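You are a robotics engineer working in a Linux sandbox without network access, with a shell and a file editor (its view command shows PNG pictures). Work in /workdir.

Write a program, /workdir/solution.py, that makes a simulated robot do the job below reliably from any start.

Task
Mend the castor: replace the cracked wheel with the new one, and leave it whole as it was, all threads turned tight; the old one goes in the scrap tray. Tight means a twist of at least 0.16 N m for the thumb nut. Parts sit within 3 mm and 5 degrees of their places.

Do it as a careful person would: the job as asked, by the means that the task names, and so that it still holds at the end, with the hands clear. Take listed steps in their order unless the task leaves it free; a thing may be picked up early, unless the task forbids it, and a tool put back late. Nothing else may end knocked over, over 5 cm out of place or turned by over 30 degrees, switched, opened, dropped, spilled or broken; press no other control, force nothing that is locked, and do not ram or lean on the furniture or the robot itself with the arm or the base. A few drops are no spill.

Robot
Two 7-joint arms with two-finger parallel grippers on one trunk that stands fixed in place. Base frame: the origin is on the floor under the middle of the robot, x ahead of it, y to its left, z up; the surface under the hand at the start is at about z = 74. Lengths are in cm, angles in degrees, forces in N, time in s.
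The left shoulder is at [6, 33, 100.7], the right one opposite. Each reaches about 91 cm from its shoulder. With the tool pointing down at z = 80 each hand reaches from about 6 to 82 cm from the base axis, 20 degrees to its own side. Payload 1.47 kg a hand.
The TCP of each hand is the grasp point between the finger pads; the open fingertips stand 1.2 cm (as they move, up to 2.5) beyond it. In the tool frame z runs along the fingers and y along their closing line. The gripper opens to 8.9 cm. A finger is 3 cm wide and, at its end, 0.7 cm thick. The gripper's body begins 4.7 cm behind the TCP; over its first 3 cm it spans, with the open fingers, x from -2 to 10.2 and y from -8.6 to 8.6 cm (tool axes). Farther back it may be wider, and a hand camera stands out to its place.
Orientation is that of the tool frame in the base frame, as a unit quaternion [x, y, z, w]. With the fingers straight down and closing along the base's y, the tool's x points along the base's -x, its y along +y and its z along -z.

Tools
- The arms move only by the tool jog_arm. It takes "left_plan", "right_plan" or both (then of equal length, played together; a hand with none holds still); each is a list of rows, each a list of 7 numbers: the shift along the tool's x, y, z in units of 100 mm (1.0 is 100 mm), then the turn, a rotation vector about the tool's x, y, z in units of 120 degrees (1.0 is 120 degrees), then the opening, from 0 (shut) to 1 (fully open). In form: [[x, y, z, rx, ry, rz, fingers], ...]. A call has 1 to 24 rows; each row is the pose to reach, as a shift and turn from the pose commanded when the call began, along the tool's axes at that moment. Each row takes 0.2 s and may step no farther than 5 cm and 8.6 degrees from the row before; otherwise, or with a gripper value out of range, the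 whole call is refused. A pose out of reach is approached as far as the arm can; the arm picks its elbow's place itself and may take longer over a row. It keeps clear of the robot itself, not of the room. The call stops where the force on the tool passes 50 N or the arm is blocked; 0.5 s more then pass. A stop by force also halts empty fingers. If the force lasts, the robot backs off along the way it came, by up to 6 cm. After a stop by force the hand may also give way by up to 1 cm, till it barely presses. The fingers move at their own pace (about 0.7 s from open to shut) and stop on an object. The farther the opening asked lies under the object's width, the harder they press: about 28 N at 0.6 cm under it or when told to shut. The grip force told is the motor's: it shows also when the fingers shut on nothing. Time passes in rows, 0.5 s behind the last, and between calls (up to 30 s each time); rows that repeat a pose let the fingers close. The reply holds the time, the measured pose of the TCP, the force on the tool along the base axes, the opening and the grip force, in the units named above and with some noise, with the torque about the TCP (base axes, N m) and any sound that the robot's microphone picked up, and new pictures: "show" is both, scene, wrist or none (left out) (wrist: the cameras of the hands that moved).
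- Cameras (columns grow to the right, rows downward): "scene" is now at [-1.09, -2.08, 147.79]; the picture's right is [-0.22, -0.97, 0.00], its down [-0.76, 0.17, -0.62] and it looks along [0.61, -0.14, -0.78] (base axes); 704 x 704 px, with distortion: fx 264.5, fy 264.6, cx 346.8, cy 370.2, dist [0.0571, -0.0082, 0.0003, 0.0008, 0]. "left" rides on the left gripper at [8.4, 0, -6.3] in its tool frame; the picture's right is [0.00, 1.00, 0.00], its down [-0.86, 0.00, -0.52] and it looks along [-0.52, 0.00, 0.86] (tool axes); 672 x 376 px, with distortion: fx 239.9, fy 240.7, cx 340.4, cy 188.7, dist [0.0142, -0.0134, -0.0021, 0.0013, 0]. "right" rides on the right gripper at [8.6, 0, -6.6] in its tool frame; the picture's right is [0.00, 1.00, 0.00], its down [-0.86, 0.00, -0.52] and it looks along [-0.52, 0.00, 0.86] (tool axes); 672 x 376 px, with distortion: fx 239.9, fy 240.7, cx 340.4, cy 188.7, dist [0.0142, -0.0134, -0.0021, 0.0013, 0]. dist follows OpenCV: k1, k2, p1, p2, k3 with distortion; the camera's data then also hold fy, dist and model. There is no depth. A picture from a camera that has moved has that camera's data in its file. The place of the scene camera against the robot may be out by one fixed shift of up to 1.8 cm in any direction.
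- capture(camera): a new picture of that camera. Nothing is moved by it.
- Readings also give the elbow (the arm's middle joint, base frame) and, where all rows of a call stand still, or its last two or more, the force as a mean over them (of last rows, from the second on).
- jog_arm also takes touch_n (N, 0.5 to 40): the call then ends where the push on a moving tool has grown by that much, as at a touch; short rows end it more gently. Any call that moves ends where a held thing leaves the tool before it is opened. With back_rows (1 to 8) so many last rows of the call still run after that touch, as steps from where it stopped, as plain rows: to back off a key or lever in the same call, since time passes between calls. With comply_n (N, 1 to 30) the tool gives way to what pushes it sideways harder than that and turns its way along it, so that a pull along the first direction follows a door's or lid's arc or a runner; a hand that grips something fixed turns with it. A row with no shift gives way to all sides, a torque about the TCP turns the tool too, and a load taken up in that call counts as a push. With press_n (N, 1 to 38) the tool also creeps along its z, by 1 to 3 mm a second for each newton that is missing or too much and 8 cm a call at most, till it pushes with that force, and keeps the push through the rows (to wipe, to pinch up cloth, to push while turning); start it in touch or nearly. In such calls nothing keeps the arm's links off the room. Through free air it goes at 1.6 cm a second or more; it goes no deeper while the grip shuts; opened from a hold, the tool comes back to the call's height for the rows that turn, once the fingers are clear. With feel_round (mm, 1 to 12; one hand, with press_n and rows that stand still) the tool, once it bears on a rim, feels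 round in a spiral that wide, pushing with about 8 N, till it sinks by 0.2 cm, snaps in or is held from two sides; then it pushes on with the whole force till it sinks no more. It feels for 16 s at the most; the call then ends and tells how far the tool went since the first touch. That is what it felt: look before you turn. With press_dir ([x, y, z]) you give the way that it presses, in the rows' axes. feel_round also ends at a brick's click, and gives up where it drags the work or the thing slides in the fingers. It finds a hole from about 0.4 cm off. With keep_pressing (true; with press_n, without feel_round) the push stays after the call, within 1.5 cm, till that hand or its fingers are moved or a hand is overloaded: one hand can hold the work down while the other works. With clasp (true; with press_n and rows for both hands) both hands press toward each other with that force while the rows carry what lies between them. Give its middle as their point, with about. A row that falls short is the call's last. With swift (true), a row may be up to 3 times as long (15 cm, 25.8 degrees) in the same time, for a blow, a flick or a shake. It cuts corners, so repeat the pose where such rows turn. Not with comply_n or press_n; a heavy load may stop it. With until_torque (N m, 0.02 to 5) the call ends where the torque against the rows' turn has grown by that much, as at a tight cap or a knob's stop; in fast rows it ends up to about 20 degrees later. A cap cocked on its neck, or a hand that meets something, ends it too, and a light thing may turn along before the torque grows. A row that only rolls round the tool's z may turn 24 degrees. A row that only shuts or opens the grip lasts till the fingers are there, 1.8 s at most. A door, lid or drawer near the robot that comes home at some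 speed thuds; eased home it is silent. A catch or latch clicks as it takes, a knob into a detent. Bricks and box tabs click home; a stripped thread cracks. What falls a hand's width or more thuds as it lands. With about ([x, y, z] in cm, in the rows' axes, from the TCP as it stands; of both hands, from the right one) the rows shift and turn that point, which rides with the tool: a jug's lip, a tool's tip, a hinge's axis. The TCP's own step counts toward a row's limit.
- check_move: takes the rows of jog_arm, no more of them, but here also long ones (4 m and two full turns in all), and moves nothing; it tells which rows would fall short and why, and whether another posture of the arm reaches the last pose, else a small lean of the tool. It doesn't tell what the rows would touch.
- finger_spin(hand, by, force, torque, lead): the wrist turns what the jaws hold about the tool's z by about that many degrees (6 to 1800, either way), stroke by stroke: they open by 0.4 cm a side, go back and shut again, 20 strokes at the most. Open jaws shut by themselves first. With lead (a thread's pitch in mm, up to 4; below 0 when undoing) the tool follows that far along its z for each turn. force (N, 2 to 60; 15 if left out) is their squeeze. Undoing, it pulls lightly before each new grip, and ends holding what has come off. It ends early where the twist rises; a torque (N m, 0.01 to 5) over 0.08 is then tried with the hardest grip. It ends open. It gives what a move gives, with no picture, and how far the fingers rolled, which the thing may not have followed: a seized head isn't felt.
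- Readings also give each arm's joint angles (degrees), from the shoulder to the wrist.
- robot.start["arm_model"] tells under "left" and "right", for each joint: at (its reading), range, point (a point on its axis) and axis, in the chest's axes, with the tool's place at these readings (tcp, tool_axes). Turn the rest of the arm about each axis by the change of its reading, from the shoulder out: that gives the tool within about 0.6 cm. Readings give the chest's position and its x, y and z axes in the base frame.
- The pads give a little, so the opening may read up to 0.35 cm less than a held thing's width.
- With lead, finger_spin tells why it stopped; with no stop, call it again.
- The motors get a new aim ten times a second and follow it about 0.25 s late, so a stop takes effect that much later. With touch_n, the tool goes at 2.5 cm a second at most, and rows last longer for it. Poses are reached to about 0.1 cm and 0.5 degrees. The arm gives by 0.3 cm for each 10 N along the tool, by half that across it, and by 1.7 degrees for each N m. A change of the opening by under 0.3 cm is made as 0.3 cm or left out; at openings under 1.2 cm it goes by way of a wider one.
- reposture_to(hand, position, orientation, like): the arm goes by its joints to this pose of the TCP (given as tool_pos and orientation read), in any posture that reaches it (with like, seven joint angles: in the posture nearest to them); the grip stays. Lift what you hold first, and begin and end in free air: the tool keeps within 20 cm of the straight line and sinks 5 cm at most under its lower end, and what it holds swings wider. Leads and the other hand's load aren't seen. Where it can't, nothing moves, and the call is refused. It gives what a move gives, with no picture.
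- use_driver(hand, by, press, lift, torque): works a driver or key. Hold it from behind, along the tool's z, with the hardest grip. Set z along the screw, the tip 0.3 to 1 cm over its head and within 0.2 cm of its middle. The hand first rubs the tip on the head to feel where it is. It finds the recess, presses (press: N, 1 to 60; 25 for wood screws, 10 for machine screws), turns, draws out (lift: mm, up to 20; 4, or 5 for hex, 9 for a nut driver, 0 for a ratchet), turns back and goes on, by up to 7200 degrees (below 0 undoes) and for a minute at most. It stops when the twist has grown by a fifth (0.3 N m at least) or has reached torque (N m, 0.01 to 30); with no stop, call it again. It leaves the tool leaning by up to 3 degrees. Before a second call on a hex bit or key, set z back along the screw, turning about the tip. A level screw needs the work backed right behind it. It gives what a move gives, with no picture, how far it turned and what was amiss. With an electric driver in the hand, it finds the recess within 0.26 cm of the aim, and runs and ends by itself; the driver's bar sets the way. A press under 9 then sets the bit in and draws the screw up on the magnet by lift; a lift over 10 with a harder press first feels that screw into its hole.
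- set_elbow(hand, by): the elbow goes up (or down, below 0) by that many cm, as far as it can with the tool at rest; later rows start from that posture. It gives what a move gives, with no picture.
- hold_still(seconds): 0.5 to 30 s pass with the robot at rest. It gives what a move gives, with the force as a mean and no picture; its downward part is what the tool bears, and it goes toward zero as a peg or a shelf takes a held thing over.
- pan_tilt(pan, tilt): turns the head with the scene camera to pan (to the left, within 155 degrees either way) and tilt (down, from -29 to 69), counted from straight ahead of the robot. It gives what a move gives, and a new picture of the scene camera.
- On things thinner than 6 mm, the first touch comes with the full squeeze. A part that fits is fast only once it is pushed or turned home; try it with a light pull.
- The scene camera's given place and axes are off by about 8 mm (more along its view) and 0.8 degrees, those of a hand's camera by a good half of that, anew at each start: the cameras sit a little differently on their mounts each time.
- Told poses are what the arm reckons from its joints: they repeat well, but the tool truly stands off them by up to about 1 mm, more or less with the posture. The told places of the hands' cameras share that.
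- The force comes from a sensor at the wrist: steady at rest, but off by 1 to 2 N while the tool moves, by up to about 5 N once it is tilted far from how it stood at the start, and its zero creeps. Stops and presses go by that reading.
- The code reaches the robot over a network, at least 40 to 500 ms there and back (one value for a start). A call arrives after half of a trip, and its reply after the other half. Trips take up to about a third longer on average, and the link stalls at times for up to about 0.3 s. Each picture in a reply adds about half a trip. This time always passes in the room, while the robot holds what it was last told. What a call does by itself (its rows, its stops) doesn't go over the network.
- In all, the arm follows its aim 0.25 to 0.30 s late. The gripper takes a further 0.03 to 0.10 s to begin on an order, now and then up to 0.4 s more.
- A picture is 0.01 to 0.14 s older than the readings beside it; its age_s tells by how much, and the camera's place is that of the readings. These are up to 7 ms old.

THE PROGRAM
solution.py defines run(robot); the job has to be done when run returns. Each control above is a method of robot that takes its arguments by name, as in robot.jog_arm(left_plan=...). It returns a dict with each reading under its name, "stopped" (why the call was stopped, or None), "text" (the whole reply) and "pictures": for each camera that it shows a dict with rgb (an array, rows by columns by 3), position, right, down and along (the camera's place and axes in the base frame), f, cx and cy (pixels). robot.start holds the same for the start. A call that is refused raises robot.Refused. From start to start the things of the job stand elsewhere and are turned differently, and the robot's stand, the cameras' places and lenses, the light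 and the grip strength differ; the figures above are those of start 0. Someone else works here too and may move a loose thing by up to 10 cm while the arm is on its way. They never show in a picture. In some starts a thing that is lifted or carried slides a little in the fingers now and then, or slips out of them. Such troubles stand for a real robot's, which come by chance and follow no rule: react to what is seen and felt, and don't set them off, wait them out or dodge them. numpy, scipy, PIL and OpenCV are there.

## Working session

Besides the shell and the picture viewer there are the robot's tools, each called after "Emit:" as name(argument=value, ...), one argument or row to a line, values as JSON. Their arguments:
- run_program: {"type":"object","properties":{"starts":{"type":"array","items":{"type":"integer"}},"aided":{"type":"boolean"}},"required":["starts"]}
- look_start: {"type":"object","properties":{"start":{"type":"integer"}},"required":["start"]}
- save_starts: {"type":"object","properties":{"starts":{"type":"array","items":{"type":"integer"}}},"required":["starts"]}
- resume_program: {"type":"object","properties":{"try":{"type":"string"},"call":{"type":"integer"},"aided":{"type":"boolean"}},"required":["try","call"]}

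Start 0 reads:
time: 0.0
left_tool_pos: [38.45, 7.53, 105.63]
left_orientation: [0.0, 1.0, 0.0, 0.0]
left_contact_force: [0.0, 0.0, 0.0]
left_wrist_torque: [0.0, 0.0, 0.0]
left_gripper_width: 8.88
left_grasp_force: 0.0
left_joint angles: [35.4, -13.0, 2.4, 116.0, 0.5, 77.0, -142.3]
left_elbow: [4.69, 33.71, 130.41]
right_tool_pos: [37.32, -27.43, 109.17]
right_orientation: [0.0, 1.0, 0.0, 0.0]
right_contact_force: [0.0, 0.0, 0.0]
right_wrist_torque: [0.0, 0.0, 0.0]
right_gripper_width: 8.88
right_grasp_force: 0.1
right_joint angles: [72.9, -46.1, -39.4, 123.0, -27.3, 95.1, -139.4]
right_elbow: [3.78, -51.5, 124.02]
chest position: [0.01, -0.01, 100.71]
chest axes: [[1.0, -0.0002, 0.0], [0.0002, 1.0, 0.0], [0.0, 0.0, 1.0]]
head pan, tilt: [-12.9, 51.5]
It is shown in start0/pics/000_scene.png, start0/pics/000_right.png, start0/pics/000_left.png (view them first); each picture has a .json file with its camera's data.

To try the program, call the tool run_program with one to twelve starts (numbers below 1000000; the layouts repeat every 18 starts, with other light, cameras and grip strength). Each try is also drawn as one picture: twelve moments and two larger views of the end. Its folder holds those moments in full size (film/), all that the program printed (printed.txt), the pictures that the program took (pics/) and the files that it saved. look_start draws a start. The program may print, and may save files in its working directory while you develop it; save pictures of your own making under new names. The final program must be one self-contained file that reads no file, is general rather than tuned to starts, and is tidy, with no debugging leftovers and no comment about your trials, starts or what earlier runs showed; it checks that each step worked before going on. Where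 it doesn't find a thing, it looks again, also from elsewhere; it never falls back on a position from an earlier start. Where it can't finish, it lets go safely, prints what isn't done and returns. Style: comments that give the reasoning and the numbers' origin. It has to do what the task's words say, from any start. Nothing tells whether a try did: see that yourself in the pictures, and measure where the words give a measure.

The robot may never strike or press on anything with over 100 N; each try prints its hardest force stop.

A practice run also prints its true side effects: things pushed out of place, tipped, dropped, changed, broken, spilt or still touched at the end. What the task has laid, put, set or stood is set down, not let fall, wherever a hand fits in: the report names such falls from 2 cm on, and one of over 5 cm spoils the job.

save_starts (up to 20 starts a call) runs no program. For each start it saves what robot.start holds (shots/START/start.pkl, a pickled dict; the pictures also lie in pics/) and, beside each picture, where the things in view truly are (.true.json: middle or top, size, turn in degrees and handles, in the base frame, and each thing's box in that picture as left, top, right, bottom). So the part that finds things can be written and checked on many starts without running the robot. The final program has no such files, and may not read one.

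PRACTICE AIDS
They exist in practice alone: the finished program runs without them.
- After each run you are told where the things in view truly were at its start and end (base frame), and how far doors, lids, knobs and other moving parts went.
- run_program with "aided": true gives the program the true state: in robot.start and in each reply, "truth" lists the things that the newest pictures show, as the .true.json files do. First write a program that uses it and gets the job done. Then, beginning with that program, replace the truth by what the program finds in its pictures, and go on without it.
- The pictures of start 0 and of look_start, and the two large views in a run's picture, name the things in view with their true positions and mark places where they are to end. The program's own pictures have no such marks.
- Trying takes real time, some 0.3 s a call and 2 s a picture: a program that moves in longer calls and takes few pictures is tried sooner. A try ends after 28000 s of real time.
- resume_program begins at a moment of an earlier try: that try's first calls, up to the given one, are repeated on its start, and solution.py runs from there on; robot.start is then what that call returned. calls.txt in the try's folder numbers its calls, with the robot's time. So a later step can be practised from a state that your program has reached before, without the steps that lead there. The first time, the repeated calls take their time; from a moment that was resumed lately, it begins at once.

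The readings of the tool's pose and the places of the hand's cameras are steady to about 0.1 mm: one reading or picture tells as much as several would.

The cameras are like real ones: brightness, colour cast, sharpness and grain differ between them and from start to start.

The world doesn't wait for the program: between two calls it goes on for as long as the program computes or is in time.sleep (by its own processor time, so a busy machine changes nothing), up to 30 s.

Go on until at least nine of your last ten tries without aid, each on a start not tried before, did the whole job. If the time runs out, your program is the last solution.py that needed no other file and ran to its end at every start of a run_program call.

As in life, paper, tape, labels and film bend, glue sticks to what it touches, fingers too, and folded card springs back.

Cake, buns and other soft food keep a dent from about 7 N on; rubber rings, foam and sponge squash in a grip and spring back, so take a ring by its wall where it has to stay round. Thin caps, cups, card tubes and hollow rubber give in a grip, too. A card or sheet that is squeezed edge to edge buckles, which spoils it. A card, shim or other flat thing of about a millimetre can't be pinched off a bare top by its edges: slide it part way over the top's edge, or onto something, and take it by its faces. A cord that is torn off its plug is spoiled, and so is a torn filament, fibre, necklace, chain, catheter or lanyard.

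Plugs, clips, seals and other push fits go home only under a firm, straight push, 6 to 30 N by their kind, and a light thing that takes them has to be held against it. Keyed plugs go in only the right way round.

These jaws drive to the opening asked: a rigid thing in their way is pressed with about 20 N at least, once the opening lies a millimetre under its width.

```bash
cd /workdir; ls -laR . | head -50; for f in start0/pics/*.json; do echo $f; cat $f; echo; done; nproc; free -g; python3 -c "import numpy, scipy, cv2, PIL; print(numpy.__version__, scipy.__version__, cv2.__version__, PIL.__version__)"; python3 --version
```

```text
.:
total 16
drwxr-xr-x  4 agent agent 4096 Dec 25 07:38 .
drwxr-xr-x 22 root  root  4096 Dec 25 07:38 ..
drwxr-xr-x  2 agent agent 4096 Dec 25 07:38 pics
drwxr-xr-x  3 agent agent 4096 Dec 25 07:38 start0

./pics:
total 8
drwxr-xr-x 2 agent agent 4096 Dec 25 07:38 .
drwxr-xr-x 4 agent agent 4096 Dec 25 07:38 ..

./start0:
total 12
drwxr-xr-x 3 agent agent 4096 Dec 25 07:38 .
drwxr-xr-x 4 agent agent 4096 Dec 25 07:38 ..
drwxr-xr-x 2 agent agent 4096 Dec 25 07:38 pics

./start0/pics:
total 1180
drwxr-xr-x 2 agent agent   4096 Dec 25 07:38 .
drwxr-xr-x 3 agent agent   4096 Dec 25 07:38 ..
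-rw-r--r-- 1 agent agent    270 Jan  1  1970 000_left.json
-rw-r--r-- 1 agent agent 330327 Jan  1  1970 000_left.png
-rw-r--r-- 1 agent agent    273 Jan  1  1970 000_right.json
-rw-r--r-- 1 agent agent 291254 Jan  1  1970 000_right.png
-rw-r--r-- 1 agent agent    275 Jan  1  1970 000_scene.json
-rw-r--r-- 1 agent agent 558258 Jan  1  1970 000_scene.png
start0/pics/000_left.json
{"position": [30.04, 7.48, 111.9], "right": [-0.0008, 1.0, 0.0004], "down": [0.8551, 0.0005, 0.5185], "along": [0.5185, 0.0007, -0.8551], "f": 239.9, "cx": 340.4, "cy": 188.7, "fy": 240.7, "dist": [0.0142, -0.0134, -0.0021, 0.0013, 0], "model": "radial", "age_s": 0.033}
start0/pics/000_right.json
{"position": [28.78, -27.29, 115.78], "right": [-0.0012, 1.0, 0.0002], "down": [0.8553, 0.0009, 0.5182], "along": [0.5182, 0.0008, -0.8553], "f": 239.9, "cx": 340.4, "cy": 188.7, "fy": 240.7, "dist": [0.0142, -0.0134, -0.0021, 0.0013, 0], "model": "radial", "age_s": 0.022}
start0/pics/000_scene.json
{"position": [-1.09, -2.08, 147.79], "right": [-0.2227, -0.9749, 0.0], "down": [-0.7626, 0.1742, -0.6229], "along": [0.6073, -0.1387, -0.7823], "f": 264.5, "cx": 346.8, "cy": 370.2, "fy": 264.6, "dist": [0.0571, -0.0082, 0.0003, 0.0008, 0], "model": "radial", "age_s": 0.038}
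2
               total        used        free      shared  buff/cache   available
Mem:               3           0           3           0           0           3
Swap:              0           0           0
2.3.5 1.16.1 4.12.0 12.3.0
Python 3.13.15
```

View /workdir/start0/pics/000_scene.png

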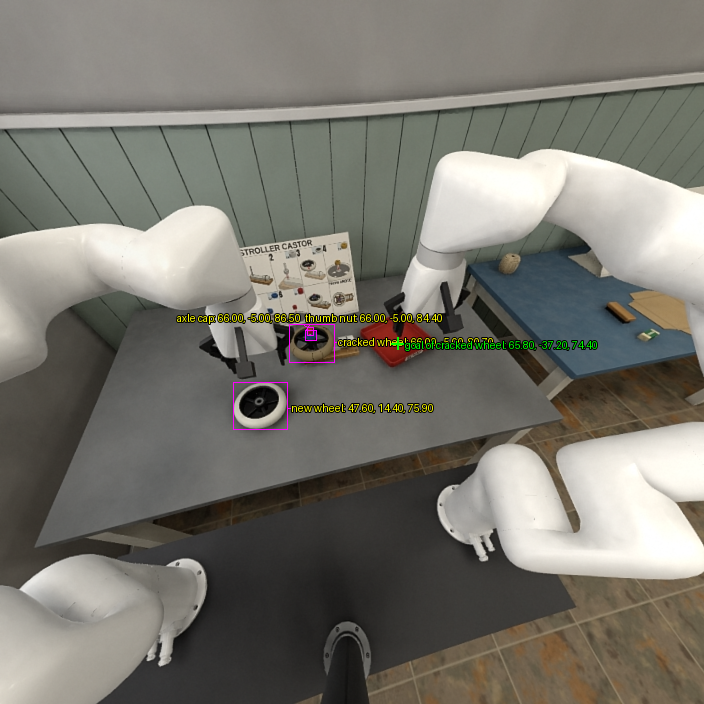

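View /workdir/start0/pics/000_right.png

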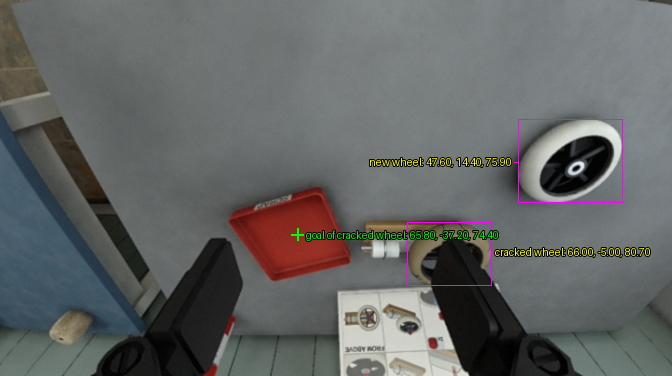

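View /workdir/start0/pics/000_left.png

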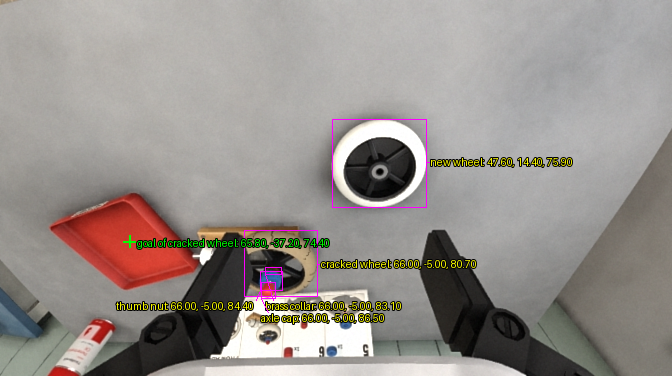

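Emit:
save_starts(
  starts=[0,1,2,3,4,5,6,7,8,9,10,11,12,13,14,15,16,17],
)

```text
shots/0: start.pkl, pics/000_scene.true.json, pics/000_right.true.json, pics/000_left.true.json
shots/1: start.pkl, pics/000_scene.true.json, pics/000_right.true.json, pics/000_left.true.json
shots/2: start.pkl, pics/000_scene.true.json, pics/000_right.true.json, pics/000_left.true.json
shots/3: start.pkl, pics/000_scene.true.json, pics/000_right.true.json, pics/000_left.true.json
shots/4: start.pkl, pics/000_scene.true.json, pics/000_right.true.json, pics/000_left.true.json
shots/5: start.pkl, pics/000_scene.true.json, pics/000_right.true.json, pics/000_left.true.json
shots/6: start.pkl, pics/000_scene.true.json, pics/000_right.true.json, pics/000_left.true.json
shots/7: start.pkl, pics/000_scene.true.json, pics/000_right.true.json, pics/000_left.true.json
shots/8: start.pkl, pics/000_scene.true.json, pics/000_right.true.json, pics/000_left.true.json
shots/9: start.pkl, pics/000_scene.true.json, pics/000_right.true.json, pics/000_left.true.json
shots/10: start.pkl, pics/000_scene.true.json, pics/000_right.true.json, pics/000_left.true.json
shots/11: start.pkl, pics/000_scene.true.json, pics/000_right.true.json, pics/000_left.true.json
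shots/12: start.pkl, pics/000_scene.true.json, pics/000_right.true.json, pics/000_left.true.json
shots/13: start.pkl, pics/000_scene.true.json, pics/000_right.true.json, pics/000_left.true.json
shots/14: start.pkl, pics/000_scene.true.json, pics/000_right.true.json, pics/000_left.true.json
shots/15: start.pkl, pics/000_scene.true.json, pics/000_right.true.json, pics/000_left.true.json
shots/16: start.pkl, pics/000_scene.true.json, pics/000_right.true.json, pics/000_left.true.json
shots/17: start.pkl, pics/000_scene.true.json, pics/000_right.true.json, pics/000_left.true.json
```

```bash
cd /workdir; ls shots/0 shots/0/pics; cat shots/0/pics/000_left.true.json; echo; cat shots/0/pics/000_scene.true.json; python3 -c "
import pickle
d=pickle.load(open('shots/0/start.pkl','rb'))
for k,v in d.items():
    if k=='pictures':
        for c,p in v.items():
            print(c,{a:(b if a!='rgb' else b.shape) for a,b in p.items()})
    else: print(k,repr(v))
"
```

```text
shots/0:
pics
start.pkl

shots/0/pics:
000_left.json
000_left.png
000_left.true.json
000_right.json
000_right.png
000_right.true.json
000_scene.json
000_scene.png
000_scene.true.json
{"time_s": 0.0, "things": [{"name": "new wheel", "centre": [47.6, 14.4, 75.9], "size": [16.0, 16.0, 3.8], "yaw": -88.0, "tilt": 0, "foot_top_z": [74.0, 77.8], "box": [332, 119, 426, 207]}, {"name": "brass collar", "centre": [66.0, -5.0, 83.1], "size": [2.8, 2.7, 1.1], "yaw": -90.0, "tilt": 0, "foot_top_z": [82.6, 83.7], "box": [265, 267, 281, 274]}, {"name": "thumb nut", "centre": [66.0, -5.0, 84.4], "size": [3.6, 3.6, 1.4], "yaw": -90.0, "tilt": 0, "foot_top_z": [83.7, 85.1], "box": [260, 271, 282, 290]}, {"name": "axle cap", "centre": [66.0, -5.0, 86.5], "size": [2.1, 2.1, 1.8], "yaw": -90.0, "tilt": 0, "foot_top_z": [85.6, 87.4],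 "box": [261, 282, 275, 298]}, {"name": "cracked wheel", "centre": [66.0, -5.0, 80.7], "size": [16.0, 16.0, 3.8], "yaw": -90.0, "tilt": 0, "foot_top_z": [78.8, 82.6], "box": [244, 230, 317, 296]}, {"name": "scrap tray", "top": [65.8, -37.2, 74.4], "size": [19.9, 19.9], "yaw": -71.0}]}
{"time_s": 0.0, "things": [{"name": "new wheel", "centre": [47.6, 14.4, 75.9], "size": [16.0, 16.0, 3.8], "yaw": -88.0, "tilt": 0, "foot_top_z": [74.0, 77.8], "box": [233, 382, 287, 429]}, {"name": "brass collar", "centre": [66.0, -5.0, 83.1], "size": [2.8, 2.7, 1.1], "yaw": -90.0, "tilt": 0, "foot_top_z": [82.6, 83.7]}, {"name": "thumb nut", "centre": [66.0, -5.0, 84.4], "size": [3.6, 3.6, 1.4], "yaw": -90.0, "tilt": 0, "foot_top_z": [83.7, 85.1], "box": [305, 330, 316, 340]}, {"name": "axle cap", "centre": [66.0, -5.0, 86.5], "size": [2.1, 2.1, 1.8], "yaw": -90.0, "tilt": 0, "foot_top_z": [85.6, 87.4], "box": [307, 327, 313, 335]}, {"name": "cracked wheel", "centre": [66.0, -5.0, 80.7], "size": [16.0, 16.0, 3.8], "yaw": -90.0, "tilt": 0, "foot_top_z": [78.8, 82.6], "box": [289, 324, 334, 362]}, {"name": "scrap tray", "top": [65.8, -37.2, 74.4], "size": [19.9, 19.9], "yaw": -71.0}]}stopped None
text 'time: 0.0\nleft_tool_pos: [38.45, 7.53, 105.63]\nleft_orientation: [0.0, 1.0, 0.0, 0.0]\nleft_contact_force: [0.0, 0.0, 0.0]\nleft_wrist_torque: [0.0, 0.0, 0.0]\nleft_gripper_width: 8.88\nleft_grasp_force: 0.0\nleft_joint angles: [35.4, -13.0, 2.4, 116.0, 0.5, 77.0, -142.3]\nleft_elbow: [4.69, 33.71, 130.41]\nright_tool_pos: [37.32, -27.43, 109.17]\nright_orientation: [0.0, 1.0, 0.0, 0.0]\nright_contact_force: [0.0, 0.0, 0.0]\nright_wrist_torque: [0.0, 0.0, 0.0]\nright_gripper_width: 8.88\nright_grasp_force: 0.1\nright_joint angles: [72.9, -46.1, -39.4, 123.0, -27.3, 95.1, -139.4]\nright_elbow: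 [3.78, -51.5, 124.02]\nchest position: [0.01, -0.01, 100.71]\nchest axes: [[1.0, -0.0002, 0.0], [0.0002, 1.0, 0.0], [0.0, 0.0, 1.0]]\nhead pan, tilt: [-12.9, 51.5]'
time 0.0
left_tool_pos [38.45, 7.53, 105.63]
left_orientation [0.0, 1.0, 0.0, 0.0]
left_contact_force [0.0, 0.0, 0.0]
left_wrist_torque [0.0, 0.0, 0.0]
left_gripper_width 8.88
left_grasp_force 0.0
left_joint angles [35.4, -13.0, 2.4, 116.0, 0.5, 77.0, -142.3]
left_elbow [4.69, 33.71, 130.41]
right_tool_pos [37.32, -27.43, 109.17]
right_orientation [0.0, 1.0, 0.0, 0.0]
right_contact_force [0.0, 0.0, 0.0]
right_wrist_torque [0.0, 0.0, 0.0]
right_gripper_width 8.88
right_grasp_force 0.1
right_joint angles [72.9, -46.1, -39.4, 123.0, -27.3, 95.1, -139.4]
right_elbow [3.78, -51.5, 124.02]
chest position [0.01, -0.01, 100.71]
chest axes [[1.0, -0.0002, 0.0], [0.0002, 1.0, 0.0], [0.0, 0.0, 1.0]]
head pan, tilt [-12.9, 51.5]
scene {'position': array([ -1.09,  -2.08, 147.79]), 'right': array([-0.2227, -0.9749,  0.    ]), 'down': array([-0.7626,  0.1742, -0.6229]), 'along': array([ 0.6073, -0.1387, -0.7823]), 'f': 264.5, 'cx': 346.8, 'cy': 370.2, 'fy': 264.6, 'dist': array([ 0.0571, -0.0082,  0.0003,  0.0008,  0.    ]), 'model': 'radial', 'age_s': 0.038, 'rgb': (704, 704, 3)}
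right {'position': array([ 28.78, -27.29, 115.78]), 'right': array([-1.2e-03,  1.0e+00,  2.0e-04]), 'down': array([0.8553, 0.0009, 0.5182]), 'along': array([ 5.182e-01,  8.000e-04, -8.553e-01]), 'f': 239.9, 'cx': 340.4, 'cy': 188.7, 'fy': 240.7, 'dist': array([ 0.0142, -0.0134, -0.0021,  0.0013,  0.    ]), 'model': 'radial', 'age_s': 0.022, 'rgb': (376, 672, 3)}
left {'position': array([ 30.04,   7.48, 111.9 ]), 'right': array([-8.e-04,  1.e+00,  4.e-04]), 'down': array([8.551e-01, 5.000e-04, 5.185e-01]), 'along': array([ 5.185e-01,  7.000e-04, -8.551e-01]), 'f': 239.9, 'cx': 340.4, 'cy': 188.7, 'fy': 240.7, 'dist': array([ 0.0142, -0.0134, -0.0021,  0.0013,  0.    ]), 'model': 'radial', 'age_s': 0.033, 'rgb': (376, 672, 3)}
arm_model {'left': {'at': [35.41, -13.02, 2.43, 115.96, 0.55, 77.02, -142.35], 'range': [[-175.0, 175.0], [-116.0, 118.0], [-175.0, 175.0], [-3.0, 181.0], [-175.0, 175.0], [-95.0, 178.0], [-175.0, 175.0]], 'point': [[6.0, 33.0, 0.0], [6.0, 33.0, 0.0], [0.62, 36.82, 28.55], [4.66, 33.68, 29.73], [32.41, 12.17, 29.6], [32.41, 12.17, 29.6], [38.43, 7.52, 19.9]], 'axis': [[0.0, 0.0, -1.0], [0.5795, 0.815, 0.0], [0.1836, -0.1305, -0.9743], [0.6126, 0.7903, 0.0095], [-0.7715, 0.5953, 0.2243], [0.6109, 0.7917, 0.0002], [-0.0005, 0.0001, 1.0]], 'slides': [False, False, False, False, False, False, False], 'tcp': [38.44, 7.52, 4.92], 'tool_axes': [[-1.0, 0.0001, -0.0005], [0.0001, 1.0, -0.0001], [0.0005, -0.0001, -1.0]]}, 'right': {'at': [72.9, -46.07, -39.38, 123.0, -27.34, 95.13, -139.4], 'range': [[-175.0, 175.0], [-116.0, 118.0], [-175.0, 175.0], [-3.0, 181.0], [-175.0, 175.0], [-95.0, 178.0], [-175.0, 175.0]], 'point': [[6.0, -33.0, 0.0], [6.0, -33.0, 0.0], [-0.2, -53.17, 20.33], [3.81, -51.46, 23.25], [31.55, -32.35, 33.16], [31.55, -32.35, 33.16], [37.32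, -27.41, 23.46]], 'axis': [[0.0, 0.0, 1.0], [-0.9558, 0.294, 0.0], [-0.2117, -0.6884, 0.6938], [-0.6094, 0.6479, 0.4569], [0.7561, 0.6484, 0.089], [-0.6509, 0.7591, -0.0006], [0.0001, -0.0007, -1.0]], 'slides': [False, False, False, False, False, False, False], 'tcp': [37.33, -27.42, 8.48], 'tool_axes': [[-1.0, -0.0003, -0.0001], [-0.0003, 1.0, -0.0007], [0.0001, -0.0007, -1.0]]}}
```

```bash
cd /workdir; cat > lay.py <<'E'
import json,pickle,sys
for s in range(18):
    T={}
    for c in ['scene','left','right']:
        for t in json.load(open(f'shots/{s}/pics/000_{c}.true.json'))['things']:
            T[t['name']]=t
    d=pickle.load(open(f'shots/{s}/start.pkl','rb'))
    print('---',s,d['left_tool_pos'],d['right_tool_pos'],d['head pan, tilt'],d['chest position'], d['left_orientation'])
    for n,t in T.items():
        print('   ',n,t.get('centre',t.get('top')),t['size'],t['yaw'],t.get('foot_top_z'))
E
python3 lay.py
python3 -c "
import cv2,numpy as np
ims=[cv2.imread(f'shots/{s}/pics/000_scene.png')[200:520,120:600] for s in range(18)]
for k in range(2):
    cv2.imwrite(f'/tmp/m{k}.png',np.vstack([np.hstack(ims[k*9+3*r:k*9+3*r+3]) for r in range(3)]))
"
```

```text
--- 0 [38.45, 7.53, 105.63] [37.32, -27.43, 109.17] [-12.9, 51.5] [0.01, -0.01, 100.71] [0.0, 1.0, 0.0, 0.0]
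    new wheel [47.6, 14.4, 75.9] [16.0, 16.0, 3.8] -88.0 [74.0, 77.8]
    brass collar [66.0, -5.0, 83.1] [2.8, 2.7, 1.1] -90.0 [82.6, 83.7]
    thumb nut [66.0, -5.0, 84.4] [3.6, 3.6, 1.4] -90.0 [83.7, 85.1]
    axle cap [66.0, -5.0, 86.5] [2.1, 2.1, 1.8] -90.0 [85.6, 87.4]
    cracked wheel [66.0, -5.0, 80.7] [16.0, 16.0, 3.8] -90.0 [78.8, 82.6]
    scrap tray [65.8, -37.2, 74.4] [19.9, 19.9] -71.0 None
--- 1 [38.43, 25.84, 110.15] [37.91, -9.69, 112.87] [-3.0, 34.4] [-0.0, 0.0, 100.7] [0.0, 1.0, 0.0, 0.0]
    new wheel [67.7, 34.4, 75.9] [16.0, 16.0, 3.8] -79.0 [74.0, 77.8]
    brass collar [66.0, 10.0, 83.1] [2.8, 2.7, 1.1] -90.0 [82.6, 83.7]
    thumb nut [66.0, 10.0, 84.4] [3.6, 3.6, 1.4] -90.0 [83.7, 85.1]
    axle cap [66.0, 10.0, 86.5] [2.1, 2.1, 1.8] -90.0 [85.6, 87.4]
    cracked wheel [66.0, 10.0, 80.7] [16.0, 16.0, 3.8] -90.0 [78.8, 82.6]
    scrap tray [65.9, -26.3, 74.4] [19.9, 19.9] -100.0 None
--- 2 [50.66, 7.5, 109.38] [32.32, -22.18, 113.87] [-9.6, 50.7] [-0.0, -0.01, 100.69] [0.0, 1.0, 0.0, 0.0]
    new wheel [62.3, 24.0, 75.9] [16.0, 16.0, 3.8] -29.0 [74.0, 77.8]
    brass collar [61.0, -10.0, 83.1] [2.8, 2.7, 1.1] -90.0 [82.6, 83.7]
    thumb nut [61.0, -10.0, 84.4] [3.6, 3.6, 1.4] -90.0 [83.7, 85.1]
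    axle cap [61.0, -10.0, 86.5] [2.1, 2.1, 1.8] -90.0 [85.6, 87.4]
    cracked wheel [61.0, -10.0, 80.7] [16.0, 16.0, 3.8] -90.0 [78.8, 82.6]
    scrap tray [50.3, -43.8, 74.4] [19.9, 19.9] -85.0 None
--- 3 [38.06, 9.14, 111.89] [38.44, -25.77, 109.91] [-8.5, 51.0] [0.0, -0.0, 100.7] [0.0, 1.0, 0.0, 0.0]
    new wheel [60.1, 16.4, 75.9] [16.0, 16.0, 3.8] -167.0 [74.0, 77.8]
    brass collar [61.0, -5.0, 83.1] [2.8, 2.7, 1.1] -90.0 [82.6, 83.7]
    thumb nut [61.0, -5.0, 84.4] [3.6, 3.6, 1.4] -90.0 [83.7, 85.1]
    axle cap [61.0, -5.0, 86.5] [2.1, 2.1, 1.8] -90.0 [85.6, 87.4]
    cracked wheel [61.0, -5.0, 80.7] [16.0, 16.0, 3.8] -90.0 [78.8, 82.6]
    scrap tray [47.9, -34.2, 75.5] [20.5, 20.5, 3.0] -115.0 [74.0, 77.0]
--- 4 [37.55, 10.85, 111.67] [34.73, -18.07, 115.29] [-6.9, 51.3] [0.01, -0.0, 100.71] [0.002, 1.0, 0.001, 0.0]
    new wheel [58.0, 24.0, 75.9] [16.0, 16.0, 3.8] 97.0 [74.0, 77.8]
    brass collar [61.0, 0.0, 83.1] [2.8, 2.7, 1.1] -90.0 [82.6, 83.7]
    thumb nut [61.0, 0.0, 84.4] [3.6, 3.6, 1.4] -90.0 [83.7, 85.1]
    axle cap [61.0, 0.0, 86.5] [2.1, 2.1, 1.8] -90.0 [85.6, 87.4]
    cracked wheel [61.0, 0.0, 80.7] [16.0, 16.0, 3.8] -90.0 [78.8, 82.6]
    scrap tray [58.1, -31.5, 74.4] [19.9, 19.9] -100.0 None
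--- 5 [38.26, 8.25, 106.32] [38.2, -26.09, 105.97] [-10.6, 50.2] [-0.01, -0.01, 100.7] [0.0, 1.0, 0.0, 0.0]
    new wheel [64.1, 17.9, 75.9] [16.0, 16.0, 3.8] -100.0 [74.0, 77.8]
    brass collar [66.0, -5.0, 83.1] [2.8, 2.7, 1.1] -90.0 [82.6, 83.7]
    thumb nut [66.0, -5.0, 84.4] [3.6, 3.6, 1.4] -90.0 [83.7, 85.1]
    axle cap [66.0, -5.0, 86.5] [2.1, 2.1, 1.8] -90.0 [85.6, 87.4]
    cracked wheel [66.0, -5.0, 80.7] [16.0, 16.0, 3.8] -90.0 [78.8, 82.6]
    scrap tray [52.8, -32.0, 75.5] [20.5, 20.5, 3.0] -123.0 [74.0, 77.0]
--- 6 [43.03, 17.04, 107.54] [41.83, -19.86, 107.66] [-1.1, 50.3] [0.0, 0.0, 100.7] [0.0, 1.0, 0.0, 0.0]
    new wheel [64.4, 33.8, 75.9] [16.0, 16.0, 3.8] -23.0 [74.0, 77.8]
    brass collar [66.0, -5.0, 83.1] [2.8, 2.7, 1.1] -90.0 [82.6, 83.7]
    thumb nut [66.0, -5.0, 84.4] [3.6, 3.6, 1.4] -90.0 [83.7, 85.1]
    axle cap [66.0, -5.0, 86.5] [2.1, 2.1, 1.8] -90.0 [85.6, 87.4]
    cracked wheel [66.0, -5.0, 80.7] [16.0, 16.0, 3.8] -90.0 [78.8, 82.6]
    scrap tray [63.0, -36.2, 75.5] [20.5, 20.5, 3.0] -110.0 [74.0, 77.0]
--- 7 [39.01, 24.87, 105.13] [36.52, -14.11, 114.02] [-1.6, 51.0] [0.0, 0.01, 100.69] [0.0, 1.0, 0.001, 0.001]
    new wheel [61.4, 28.7, 75.9] [16.0, 16.0, 3.8] 76.0 [74.0, 77.8]
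    brass collar [66.0, 10.0, 83.1] [2.8, 2.7, 1.1] -90.0 [82.6, 83.7]
    thumb nut [66.0, 10.0, 84.4] [3.6, 3.6, 1.4] -90.0 [83.7, 85.1]
    axle cap [66.0, 10.0, 86.5] [2.1, 2.1, 1.8] -90.0 [85.6, 87.4]
    cracked wheel [66.0, 10.0, 80.7] [16.0, 16.0, 3.8] -90.0 [78.8, 82.6]
    scrap tray [61.0, -24.1, 74.4] [19.9, 19.9] -82.0 None
--- 8 [36.25, 14.75, 109.16] [39.56, -23.98, 108.25] [-4.3, 38.4] [-0.01, -0.01, 100.69] [0.0, 1.0, -0.001, 0.0]
    new wheel [66.7, 27.9, 75.9] [16.0, 16.0, 3.8] 61.0 [74.0, 77.8]
    brass collar [61.0, 0.0, 83.1] [2.8, 2.7, 1.1] -90.0 [82.6, 83.7]
    thumb nut [61.0, 0.0, 84.4] [3.6, 3.6, 1.4] -90.0 [83.7, 85.1]
    axle cap [61.0, 0.0, 86.5] [2.1, 2.1, 1.8] -90.0 [85.6, 87.4]
    cracked wheel [61.0, 0.0, 80.7] [16.0, 16.0, 3.8] -90.0 [78.8, 82.6]
    scrap tray [58.6, -36.0, 75.5] [20.5, 20.5, 3.0] -61.0 [74.0, 77.0]
--- 9 [36.96, 13.02, 108.99] [35.78, -15.82, 110.15] [-0.9, 48.2] [0.0, -0.01, 100.69] [0.0, 1.0, 0.0, 0.0]
    new wheel [61.1, 28.6, 75.9] [16.0, 16.0, 3.8] 81.0 [74.0, 77.8]
    brass collar [61.0, 0.0, 83.1] [2.8, 2.7, 1.1] -90.0 [82.6, 83.7]
    thumb nut [61.0, 0.0, 84.4] [3.6, 3.6, 1.4] -90.0 [83.7, 85.1]
    axle cap [61.0, 0.0, 86.5] [2.1, 2.1, 1.8] -90.0 [85.6, 87.4]
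    cracked wheel [61.0, 0.0, 80.7] [16.0, 16.0, 3.8] -90.0 [78.8, 82.6]
    scrap tray [51.9, -28.2, 75.5] [20.5, 20.5, 3.0] -112.0 [74.0, 77.0]
--- 10 [42.33, 18.73, 107.7] [41.77, -19.75, 108.14] [-5.4, 50.5] [-0.0, -0.01, 100.69] [0.0, 1.0, 0.0, 0.0]
    new wheel [65.4, 24.7, 75.9] [16.0, 16.0, 3.8] 81.0 [74.0, 77.8]
    brass collar [61.0, 0.0, 83.1] [2.8, 2.7, 1.1] -90.0 [82.6, 83.7]
    thumb nut [61.0, 0.0, 84.4] [3.6, 3.6, 1.4] -90.0 [83.7, 85.1]
    axle cap [61.0, 0.0, 86.5] [2.1, 2.1, 1.8] -90.0 [85.6, 87.4]
    cracked wheel [61.0, 0.0, 80.7] [16.0, 16.0, 3.8] -90.0 [78.8, 82.6]
    scrap tray [54.0, -33.4, 75.5] [20.5, 20.5, 3.0] -77.0 [74.0, 77.0]
--- 11 [35.16, 17.11, 114.16] [36.24, -14.88, 111.17] [-2.2, 48.2] [0.0, 0.0, 100.69] [0.001, 1.0, 0.001, 0.0]
    new wheel [66.2, 28.2, 75.9] [16.0, 16.0, 3.8] 14.0 [74.0, 77.8]
    brass collar [71.0, 10.0, 83.1] [2.8, 2.7, 1.1] -90.0 [82.6, 83.7]
    thumb nut [71.0, 10.0, 84.4] [3.6, 3.6, 1.4] -90.0 [83.7, 85.1]
    axle cap [71.0, 10.0, 86.5] [2.1, 2.1, 1.8] -90.0 [85.6, 87.4]
    cracked wheel [71.0, 10.0, 80.7] [16.0, 16.0, 3.8] -90.0 [78.8, 82.6]
    scrap tray [59.5, -24.1, 75.5] [20.5, 20.5, 3.0] -78.0 [74.0, 77.0]
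--- 12 [35.33, 16.94, 110.53] [35.84, -15.76, 108.75] [-5.1, 50.7] [-0.0, -0.01, 100.72] [0.0, 1.0, 0.001, -0.001]
    new wheel [62.4, 27.4, 75.9] [16.0, 16.0, 3.8] 179.0 [74.0, 77.8]
    brass collar [66.0, 5.0, 83.1] [2.8, 2.7, 1.1] -90.0 [82.6, 83.7]
    thumb nut [66.0, 5.0, 84.4] [3.6, 3.6, 1.4] -90.0 [83.7, 85.1]
    axle cap [66.0, 5.0, 86.5] [2.1, 2.1, 1.8] -90.0 [85.6, 87.4]
    cracked wheel [66.0, 5.0, 80.7] [16.0, 16.0, 3.8] -90.0 [78.8, 82.6]
    scrap tray [53.0, -23.7, 75.5] [20.5, 20.5, 3.0] -60.0 [74.0, 77.0]
--- 13 [35.05, 17.44, 111.61] [36.37, -14.51, 112.28] [4.2, 51.8] [-0.01, -0.01, 100.69] [0.0, 1.0, 0.0, 0.0]
    new wheel [52.0, 25.5, 75.9] [16.0, 16.0, 3.8] -15.0 [74.0, 77.8]
    brass collar [61.0, 10.0, 83.1] [2.8, 2.7, 1.1] -90.0 [82.6, 83.7]
    thumb nut [61.0, 10.0, 84.4] [3.6, 3.6, 1.4] -90.0 [83.7, 85.1]
    axle cap [61.0, 10.0, 86.5] [2.1, 2.1, 1.8] -90.0 [85.6, 87.4]
    cracked wheel [61.0, 10.0, 80.7] [16.0, 16.0, 3.8] -90.0 [78.8, 82.6]
    scrap tray [57.2, -19.5, 75.5] [20.5, 20.5, 3.0] -84.0 [74.0, 77.0]
--- 14 [36.09, 15.23, 112.22] [36.25, -15.01, 112.39] [-1.1, 51.4] [-0.0, 0.0, 100.71] [0.0, 1.0, 0.0, 0.0]
    new wheel [55.4, 27.7, 75.9] [16.0, 16.0, 3.8] 167.0 [74.0, 77.8]
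    brass collar [61.0, 5.0, 83.1] [2.8, 2.7, 1.1] -90.0 [82.6, 83.7]
    thumb nut [61.0, 5.0, 84.4] [3.6, 3.6, 1.4] -90.0 [83.7, 85.1]
    axle cap [61.0, 5.0, 86.5] [2.1, 2.1, 1.8] -90.0 [85.6, 87.4]
    cracked wheel [61.0, 5.0, 80.7] [16.0, 16.0, 3.8] -90.0 [78.8, 82.6]
    scrap tray [53.7, -29.1, 75.5] [20.5, 20.5, 3.0] -72.0 [74.0, 77.0]
--- 15 [40.82, 21.83, 106.82] [37.38, -11.67, 113.36] [0.0, 48.5] [0.02, -0.0, 100.7] [0.0, 1.0, 0.001, 0.0]
    new wheel [51.4, 25.0, 75.9] [16.0, 16.0, 3.8] -89.0 [74.0, 77.8]
    brass collar [71.0, 10.0, 83.1] [2.8, 2.7, 1.1] -90.0 [82.6, 83.7]
    thumb nut [71.0, 10.0, 84.4] [3.6, 3.6, 1.4] -90.0 [83.7, 85.1]
    axle cap [71.0, 10.0, 86.5] [2.1, 2.1, 1.8] -90.0 [85.6, 87.4]
    cracked wheel [71.0, 10.0, 80.7] [16.0, 16.0, 3.8] -90.0 [78.8, 82.6]
    scrap tray [69.5, -23.5, 74.4] [19.9, 19.9] -119.0 None
--- 16 [41.02, 21.43, 109.19] [43.78, -15.03, 105.22] [-0.4, 51.9] [0.01, 0.02, 100.69] [0.0, 1.0, 0.0, 0.0]
    new wheel [58.0, 24.5, 75.9] [16.0, 16.0, 3.8] -115.0 [74.0, 77.8]
    brass collar [66.0, 5.0, 83.1] [2.8, 2.7, 1.1] -90.0 [82.6, 83.7]
    thumb nut [66.0, 5.0, 84.4] [3.6, 3.6, 1.4] -90.0 [83.7, 85.1]
    axle cap [66.0, 5.0, 86.5] [2.1, 2.1, 1.8] -90.0 [85.6, 87.4]
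    cracked wheel [66.0, 5.0, 80.7] [16.0, 16.0, 3.8] -90.0 [78.8, 82.6]
    scrap tray [76.5, -25.6, 74.4] [19.9, 19.9] -117.0 None
--- 17 [36.5, 14.25, 109.16] [40.5, -22.39, 105.23] [-4.3, 50.0] [0.01, -0.01, 100.71] [0.0, 1.0, 0.0, 0.0]
    new wheel [58.3, 21.4, 75.9] [16.0, 16.0, 3.8] -103.0 [74.0, 77.8]
    brass collar [66.0, 0.0, 83.1] [2.8, 2.7, 1.1] -90.0 [82.6, 83.7]
    thumb nut [66.0, 0.0, 84.4] [3.6, 3.6, 1.4] -90.0 [83.7, 85.1]
    axle cap [66.0, 0.0, 86.5] [2.1, 2.1, 1.8] -90.0 [85.6, 87.4]
    cracked wheel [66.0, 0.0, 80.7] [16.0, 16.0, 3.8] -90.0 [78.8, 82.6]
    scrap tray [63.9, -36.0, 75.5] [20.5, 20.5, 3.0] -90.0 [74.0, 77.0]
```

View /tmp/m0.png

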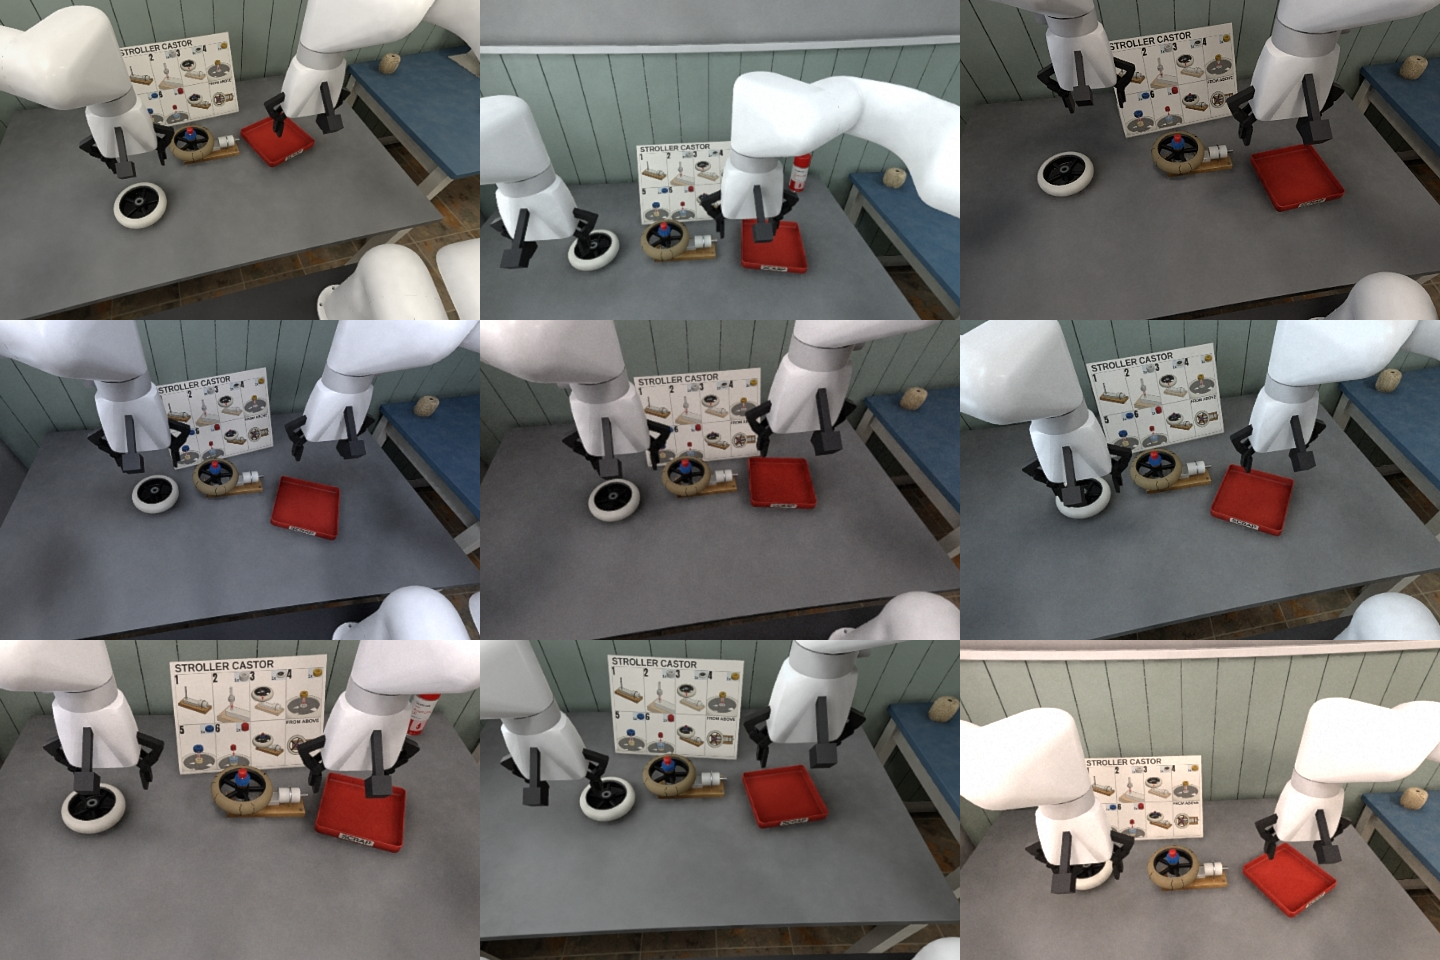

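View /tmp/m1.png

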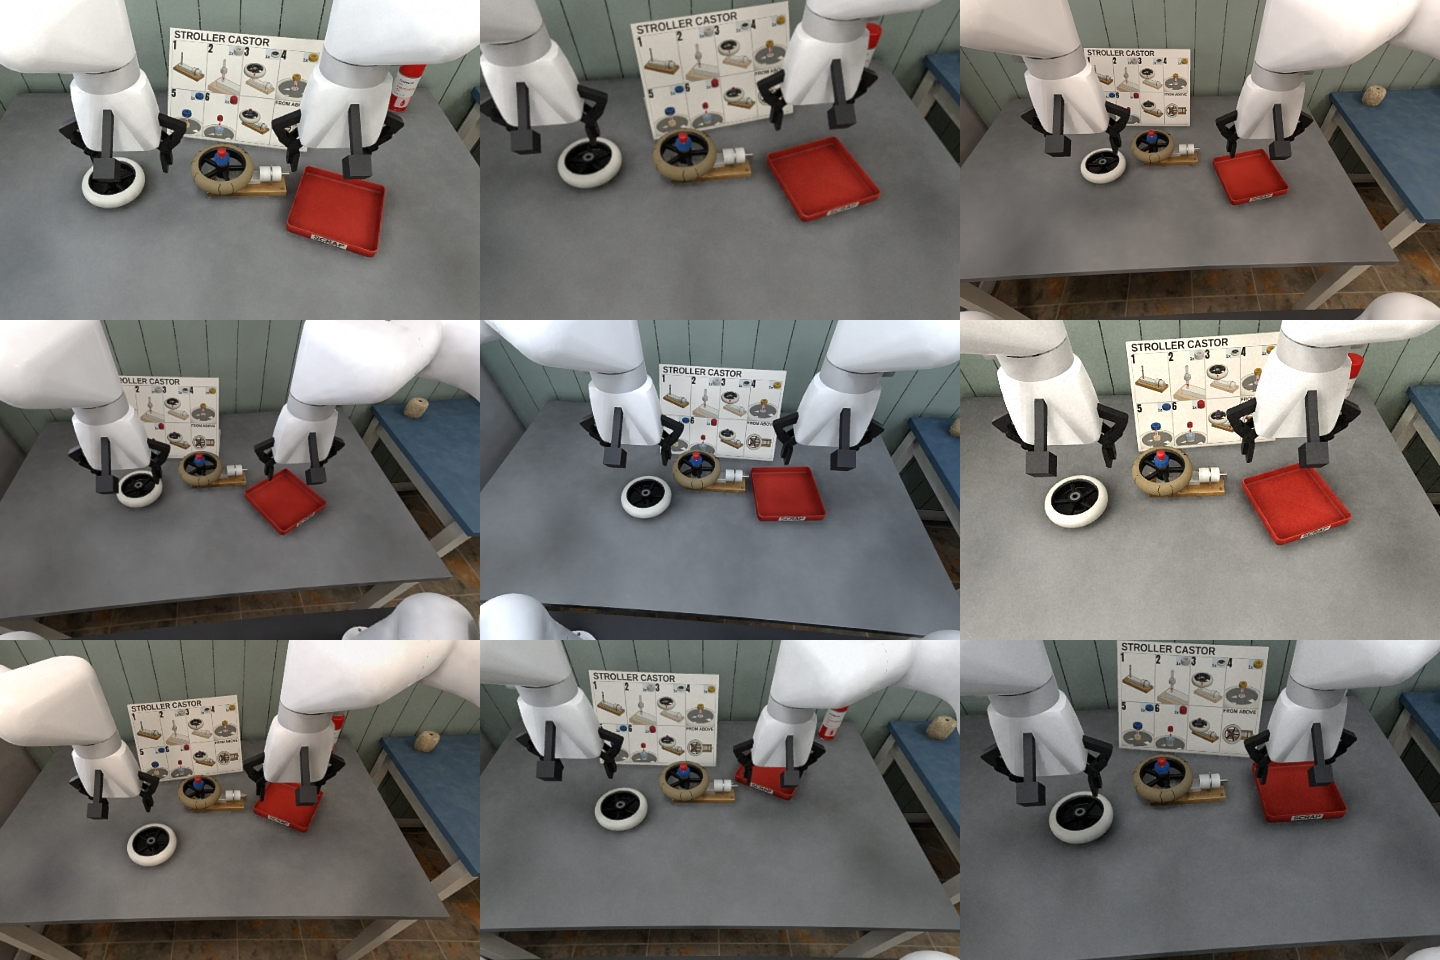

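```bash
mkdir -p /workdir/dev; cd /workdir; cat > dev/base.py <<'E'
import numpy as np, cv2, pickle
from scipy.spatial.transform import Rotation as Rot

DOWN = Rot.from_quat([0, 1, 0, 0])
def down(yaw=0., lean=0.):
    return Rot.from_euler('z', yaw, degrees=True) * Rot.from_euler('y', -lean, degrees=True) * DOWN

class Arm:
    def __init__(s, robot, name):
        s.robot, s.name = robot, name
        s.sync(robot.start)
        s.open = min(1, robot.start[name + '_gripper_width'] / 8.88)
    def sync(s, r):
        s.r = r
        s.p = np.array(r[s.name + '_tool_pos'], float)
        s.R = Rot.from_quat(r[s.name + '_orientation'])
    def show(s, tag=''):
        r = s.r; n = s.name
        print(tag, 't', r['time'], n, r[n+'_tool_pos'], r[n+'_orientation'], 'F', r[n+'_contact_force'], 'T', r[n+'_wrist_torque'], 'w', r[n+'_gripper_width'], 'g', r[n+'_grasp_force'], 'J', r[n+'_joint angles'], 'stop', r['stopped'])
        extra = [l for l in r['text'].split('\n') if not l.startswith(('time','left_','right_','chest','head'))]
        if extra: print('    ', extra)
    def jog(s, rows, **kw):
        r = s.robot.jog_arm(**{s.name + '_plan': [list(map(float, x)) for x in rows]}, **kw)
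        s.sync(r)
        return r
    def go(s, p, R=None, op=None, step=4., hold=0, **kw):
        p = np.array(p, float); R = s.R if R is None else R
        if op is not None: s.open = op
        while True:
            d = s.R.inv().apply(p - s.p); rv = (s.R.inv() * R).as_rotvec(degrees=True)
            n = int(max(1, np.ceil(np.linalg.norm(d) / step), np.ceil(np.linalg.norm(rv) / 8)))
            m = min(n, 24 - hold)
            rows = [[*(d * k / n / 10), *(rv * k / n / 120), s.open] for k in range(1, m + 1)]
            if m == n:
                rows += [rows[-1]] * hold
                return s.jog(rows, **kw)
            k2 = {k: v for k, v in kw.items() if k != 'show'}
            r = s.jog(rows, **k2)
            if r['stopped']: return r
    def grip(s, cm, **kw):
        s.open = cm / 8.88
        return s.jog([[0]*6 + [s.open]] * 3, **kw)
    def snap(s, tag=None):
        r = s.robot.capture(camera=s.name)
        pic = r['pictures'][s.name]
        if tag: pickle.dump((pic, r.get('truth'), s.p, s.R.as_quat()), open(tag + '.pkl', 'wb'))
        return pic
def truth(r):
    t = r.get('truth')
    return t
E
cat > dev/e1.py <<'E'
def run(robot):
    print(robot.start.get('truth'))
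    L, R = Arm(robot, 'left'), Arm(robot, 'right')
    L.go([38, 25, 110]); L.show()
    # sheet
    R.go([55, -5, 105], down(0, 45)); R.show(); R.snap('a')
    R.go([70, 5, 97], down(0, 45)); R.show(); R.snap('b')
    R.go([70, -15, 97], down(0, 45)); R.show(); R.snap('c')
    R.go([66, -5, 100], down(0, 0)); R.show(); R.snap('d')
    R.go([66, -5, 92], down(0, 0)); R.show(); R.snap('e')
    R.go([72, -5, 94], down(0, -30)); R.show(); R.snap('f')
    R.go([50, -5, 100], down(0, 0)); R.show();
    R.go([52, -5, 84], down(0, 45)); R.show(); R.snap('g')
    R.go([45, -30, 100], down(0, 0)); R.show();
    L.go([47.6, 14.4, 90], down(0, 0)); L.show(); L.snap('h')
    L.go([47.6, 14.4, 82], down(0, 0)); L.show(); L.snap('i')
    L.go([53, 14.4, 84], down(0, -30)); L.show(); L.snap('j')
    L.go([47.6, 14.4, 100], down(0, 0)); L.show()
E
cat dev/base.py dev/e1.py > solution.py
```

```text
(no output)
```

Emit:
run_program(
  starts=[0],
  aided=true,
)

```text
start 0: the program ran to its end; ended at 28 s after 24 calls; force stops 0; side effects: none; picture: runs/002_start0/film.png
truly, at the start (base frame, cm): new wheel middle [47.6, 14.4, 75.9], turned -88.0 degrees; brass collar middle [66.0, -5.0, 83.1], turned -90.0 degrees; thumb nut middle [66.0, -5.0, 84.4], turned -90.0 degrees; axle cap middle [66.0, -5.0, 86.5], turned -90.0 degrees; cracked wheel middle [66.0, -5.0, 80.7], turned -90.0 degrees; scrap tray top [65.8, -37.2, 74.4], turned -71.0 degrees
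truly, at the end (base frame, cm): new wheel middle [47.6, 14.4, 75.9], turned -88.0 degrees; brass collar middle [66.0, -5.0, 83.1], turned -90.0 degrees; thumb nut middle [66.0, -5.0, 84.4], turned -90.0 degrees; axle cap middle [66.0, -5.0, 86.5], turned -90.0 degrees; cracked wheel middle [66.0, -5.0, 80.7], turned -90.0 degrees; scrap tray top [65.8, -37.2, 74.4], turned -71.0 degrees; scrap tray middle [65.8, -37.2, 75.5], turned -71.0 degrees
2, 0.01] w 8.88 g 0.0 J [28.7, 44.6, -8.2, 47.2, 5.7, 88.6, -157.3] stop None
     ["right joints allow a turn about the tool's z of: [340.0, -20.0]"]
 t 13.3 right [65.95, -5.01, 92.0] [0.0, 1.0, -0.001, -0.001] F [0.3, -0.2, -0.1] T [0.04, 0.04, 0.02] w 8.88 g 0.0 J [30.9, 42.6, -9.8, 64.0, 6.8, 74.1, -158.2] stop None
     ["right joints allow a turn about the tool's z of: [350.0, -20.0]"]
 t 15.0 right [67.17, -5.02, 92.43] [-0.001, 0.999, 0.001, -0.052] F [0.0, 0.2, -0.2] T [-0.03, 0.01, 0.02] w 8.88 g 0.1 J [26.5, 56.6, -7.8, 37.8, 8.8, 91.4, -158.5] stop None
     ['right hand out of reach, approached as far as the arm can: row 1 (row 1: the arm is stretched; short by 0.3 cm and 1.0 degrees)', "right joints allow a turn about the tool's z of: [340.0, -20.0]"]
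 t 17.6 right [50.03, -4.9, 99.96] [-0.001, 1.0, -0.003, -0.004] F [0.2, -0.1, 0.1] T [0.02, 0.03, 0.0] w 8.88 g 0.1 J [38.6, 9.4, -6.5, 100.1, 1.1, 71.0, -148.3] stop None
     ["right joints allow a turn about the tool's z of: [330.0, -20.0]"]
 t 19.5 right [52.07, -4.91, 84.03] [0.003, 0.923, 0.003, 0.385] F [0.2, -1.7, -0.7] T [0.16, -0.06, 0.18] w 8.88 g 0.1 J [53.8, 15.0, -20.3, 129.9, -97.7, 19.6, -52.3] stop None
     ["right joints allow a turn about the tool's z of: [220.0, -120.0]"]
 t 21.9 right [44.97, -29.91, 100.01] [0.002, 1.0, 0.001, 0.002] F [0.0, -0.1, 0.0] T [0.0, 0.0, 0.0] w 8.88 g 0.1 J [49.4, -22.0, -39.3, 128.0, -14.6, 69.6, -162.6] stop None
     ["right joints allow a turn about the tool's z of: [350.0, -50.0]"]
 t 23.9 left [47.69, 14.49, 89.89] [0.0, 1.0, 0.001, -0.001] F [0.4, 0.1, -0.1] T [-0.02, 0.05, 0.0] w 8.88 g 0.1 J [32.3, 2.3, -8.4, 126.1, 0.4, 51.8, -156.3] stop None
     ["left joints allow a turn about the tool's z of: [20.0, -330.0]"]
 t 25.1 left [47.52, 14.36, 81.95] [0.0, 1.0, 0.001, -0.001] F [-0.2, 0.2, -0.1] T [-0.03, -0.02, 0.01] w 8.88 g 0.0 J [31.5, 10.6, -7.3, 130.8, 2.1, 38.9, -157.4] stop None
     ["left joints allow a turn about the tool's z of: [20.0, -360.0]"]
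 t 26.6 left [53.05, 14.44, 84.08] [0.0, 0.966, -0.001, -0.258] F [0.0, 0.0, 0.1] T [0.0, 0.01, 0.04] w 8.88 g 0.0 J [21.2, 38.4, -5.1, 83.2, 11.3, 87.6, -167.1] stop None
     ["left joints allow a turn about the tool's z of: [10.0, -360.0]"]
 t 28.4 left [47.53, 14.34, 100.01] [-0.002, 1.0, 0.0, 0.003] F [0.0, 0.1, 0.0] T [-0.01, 0.0, 0.0] w 8.88 g 0.1 J [27.7, -4.1, -3.4, 116.0, -0.4, 67.8, -155.3] stop None
     ["left joints allow a turn about the tool's z of: [20.0, -330.0]"]
```

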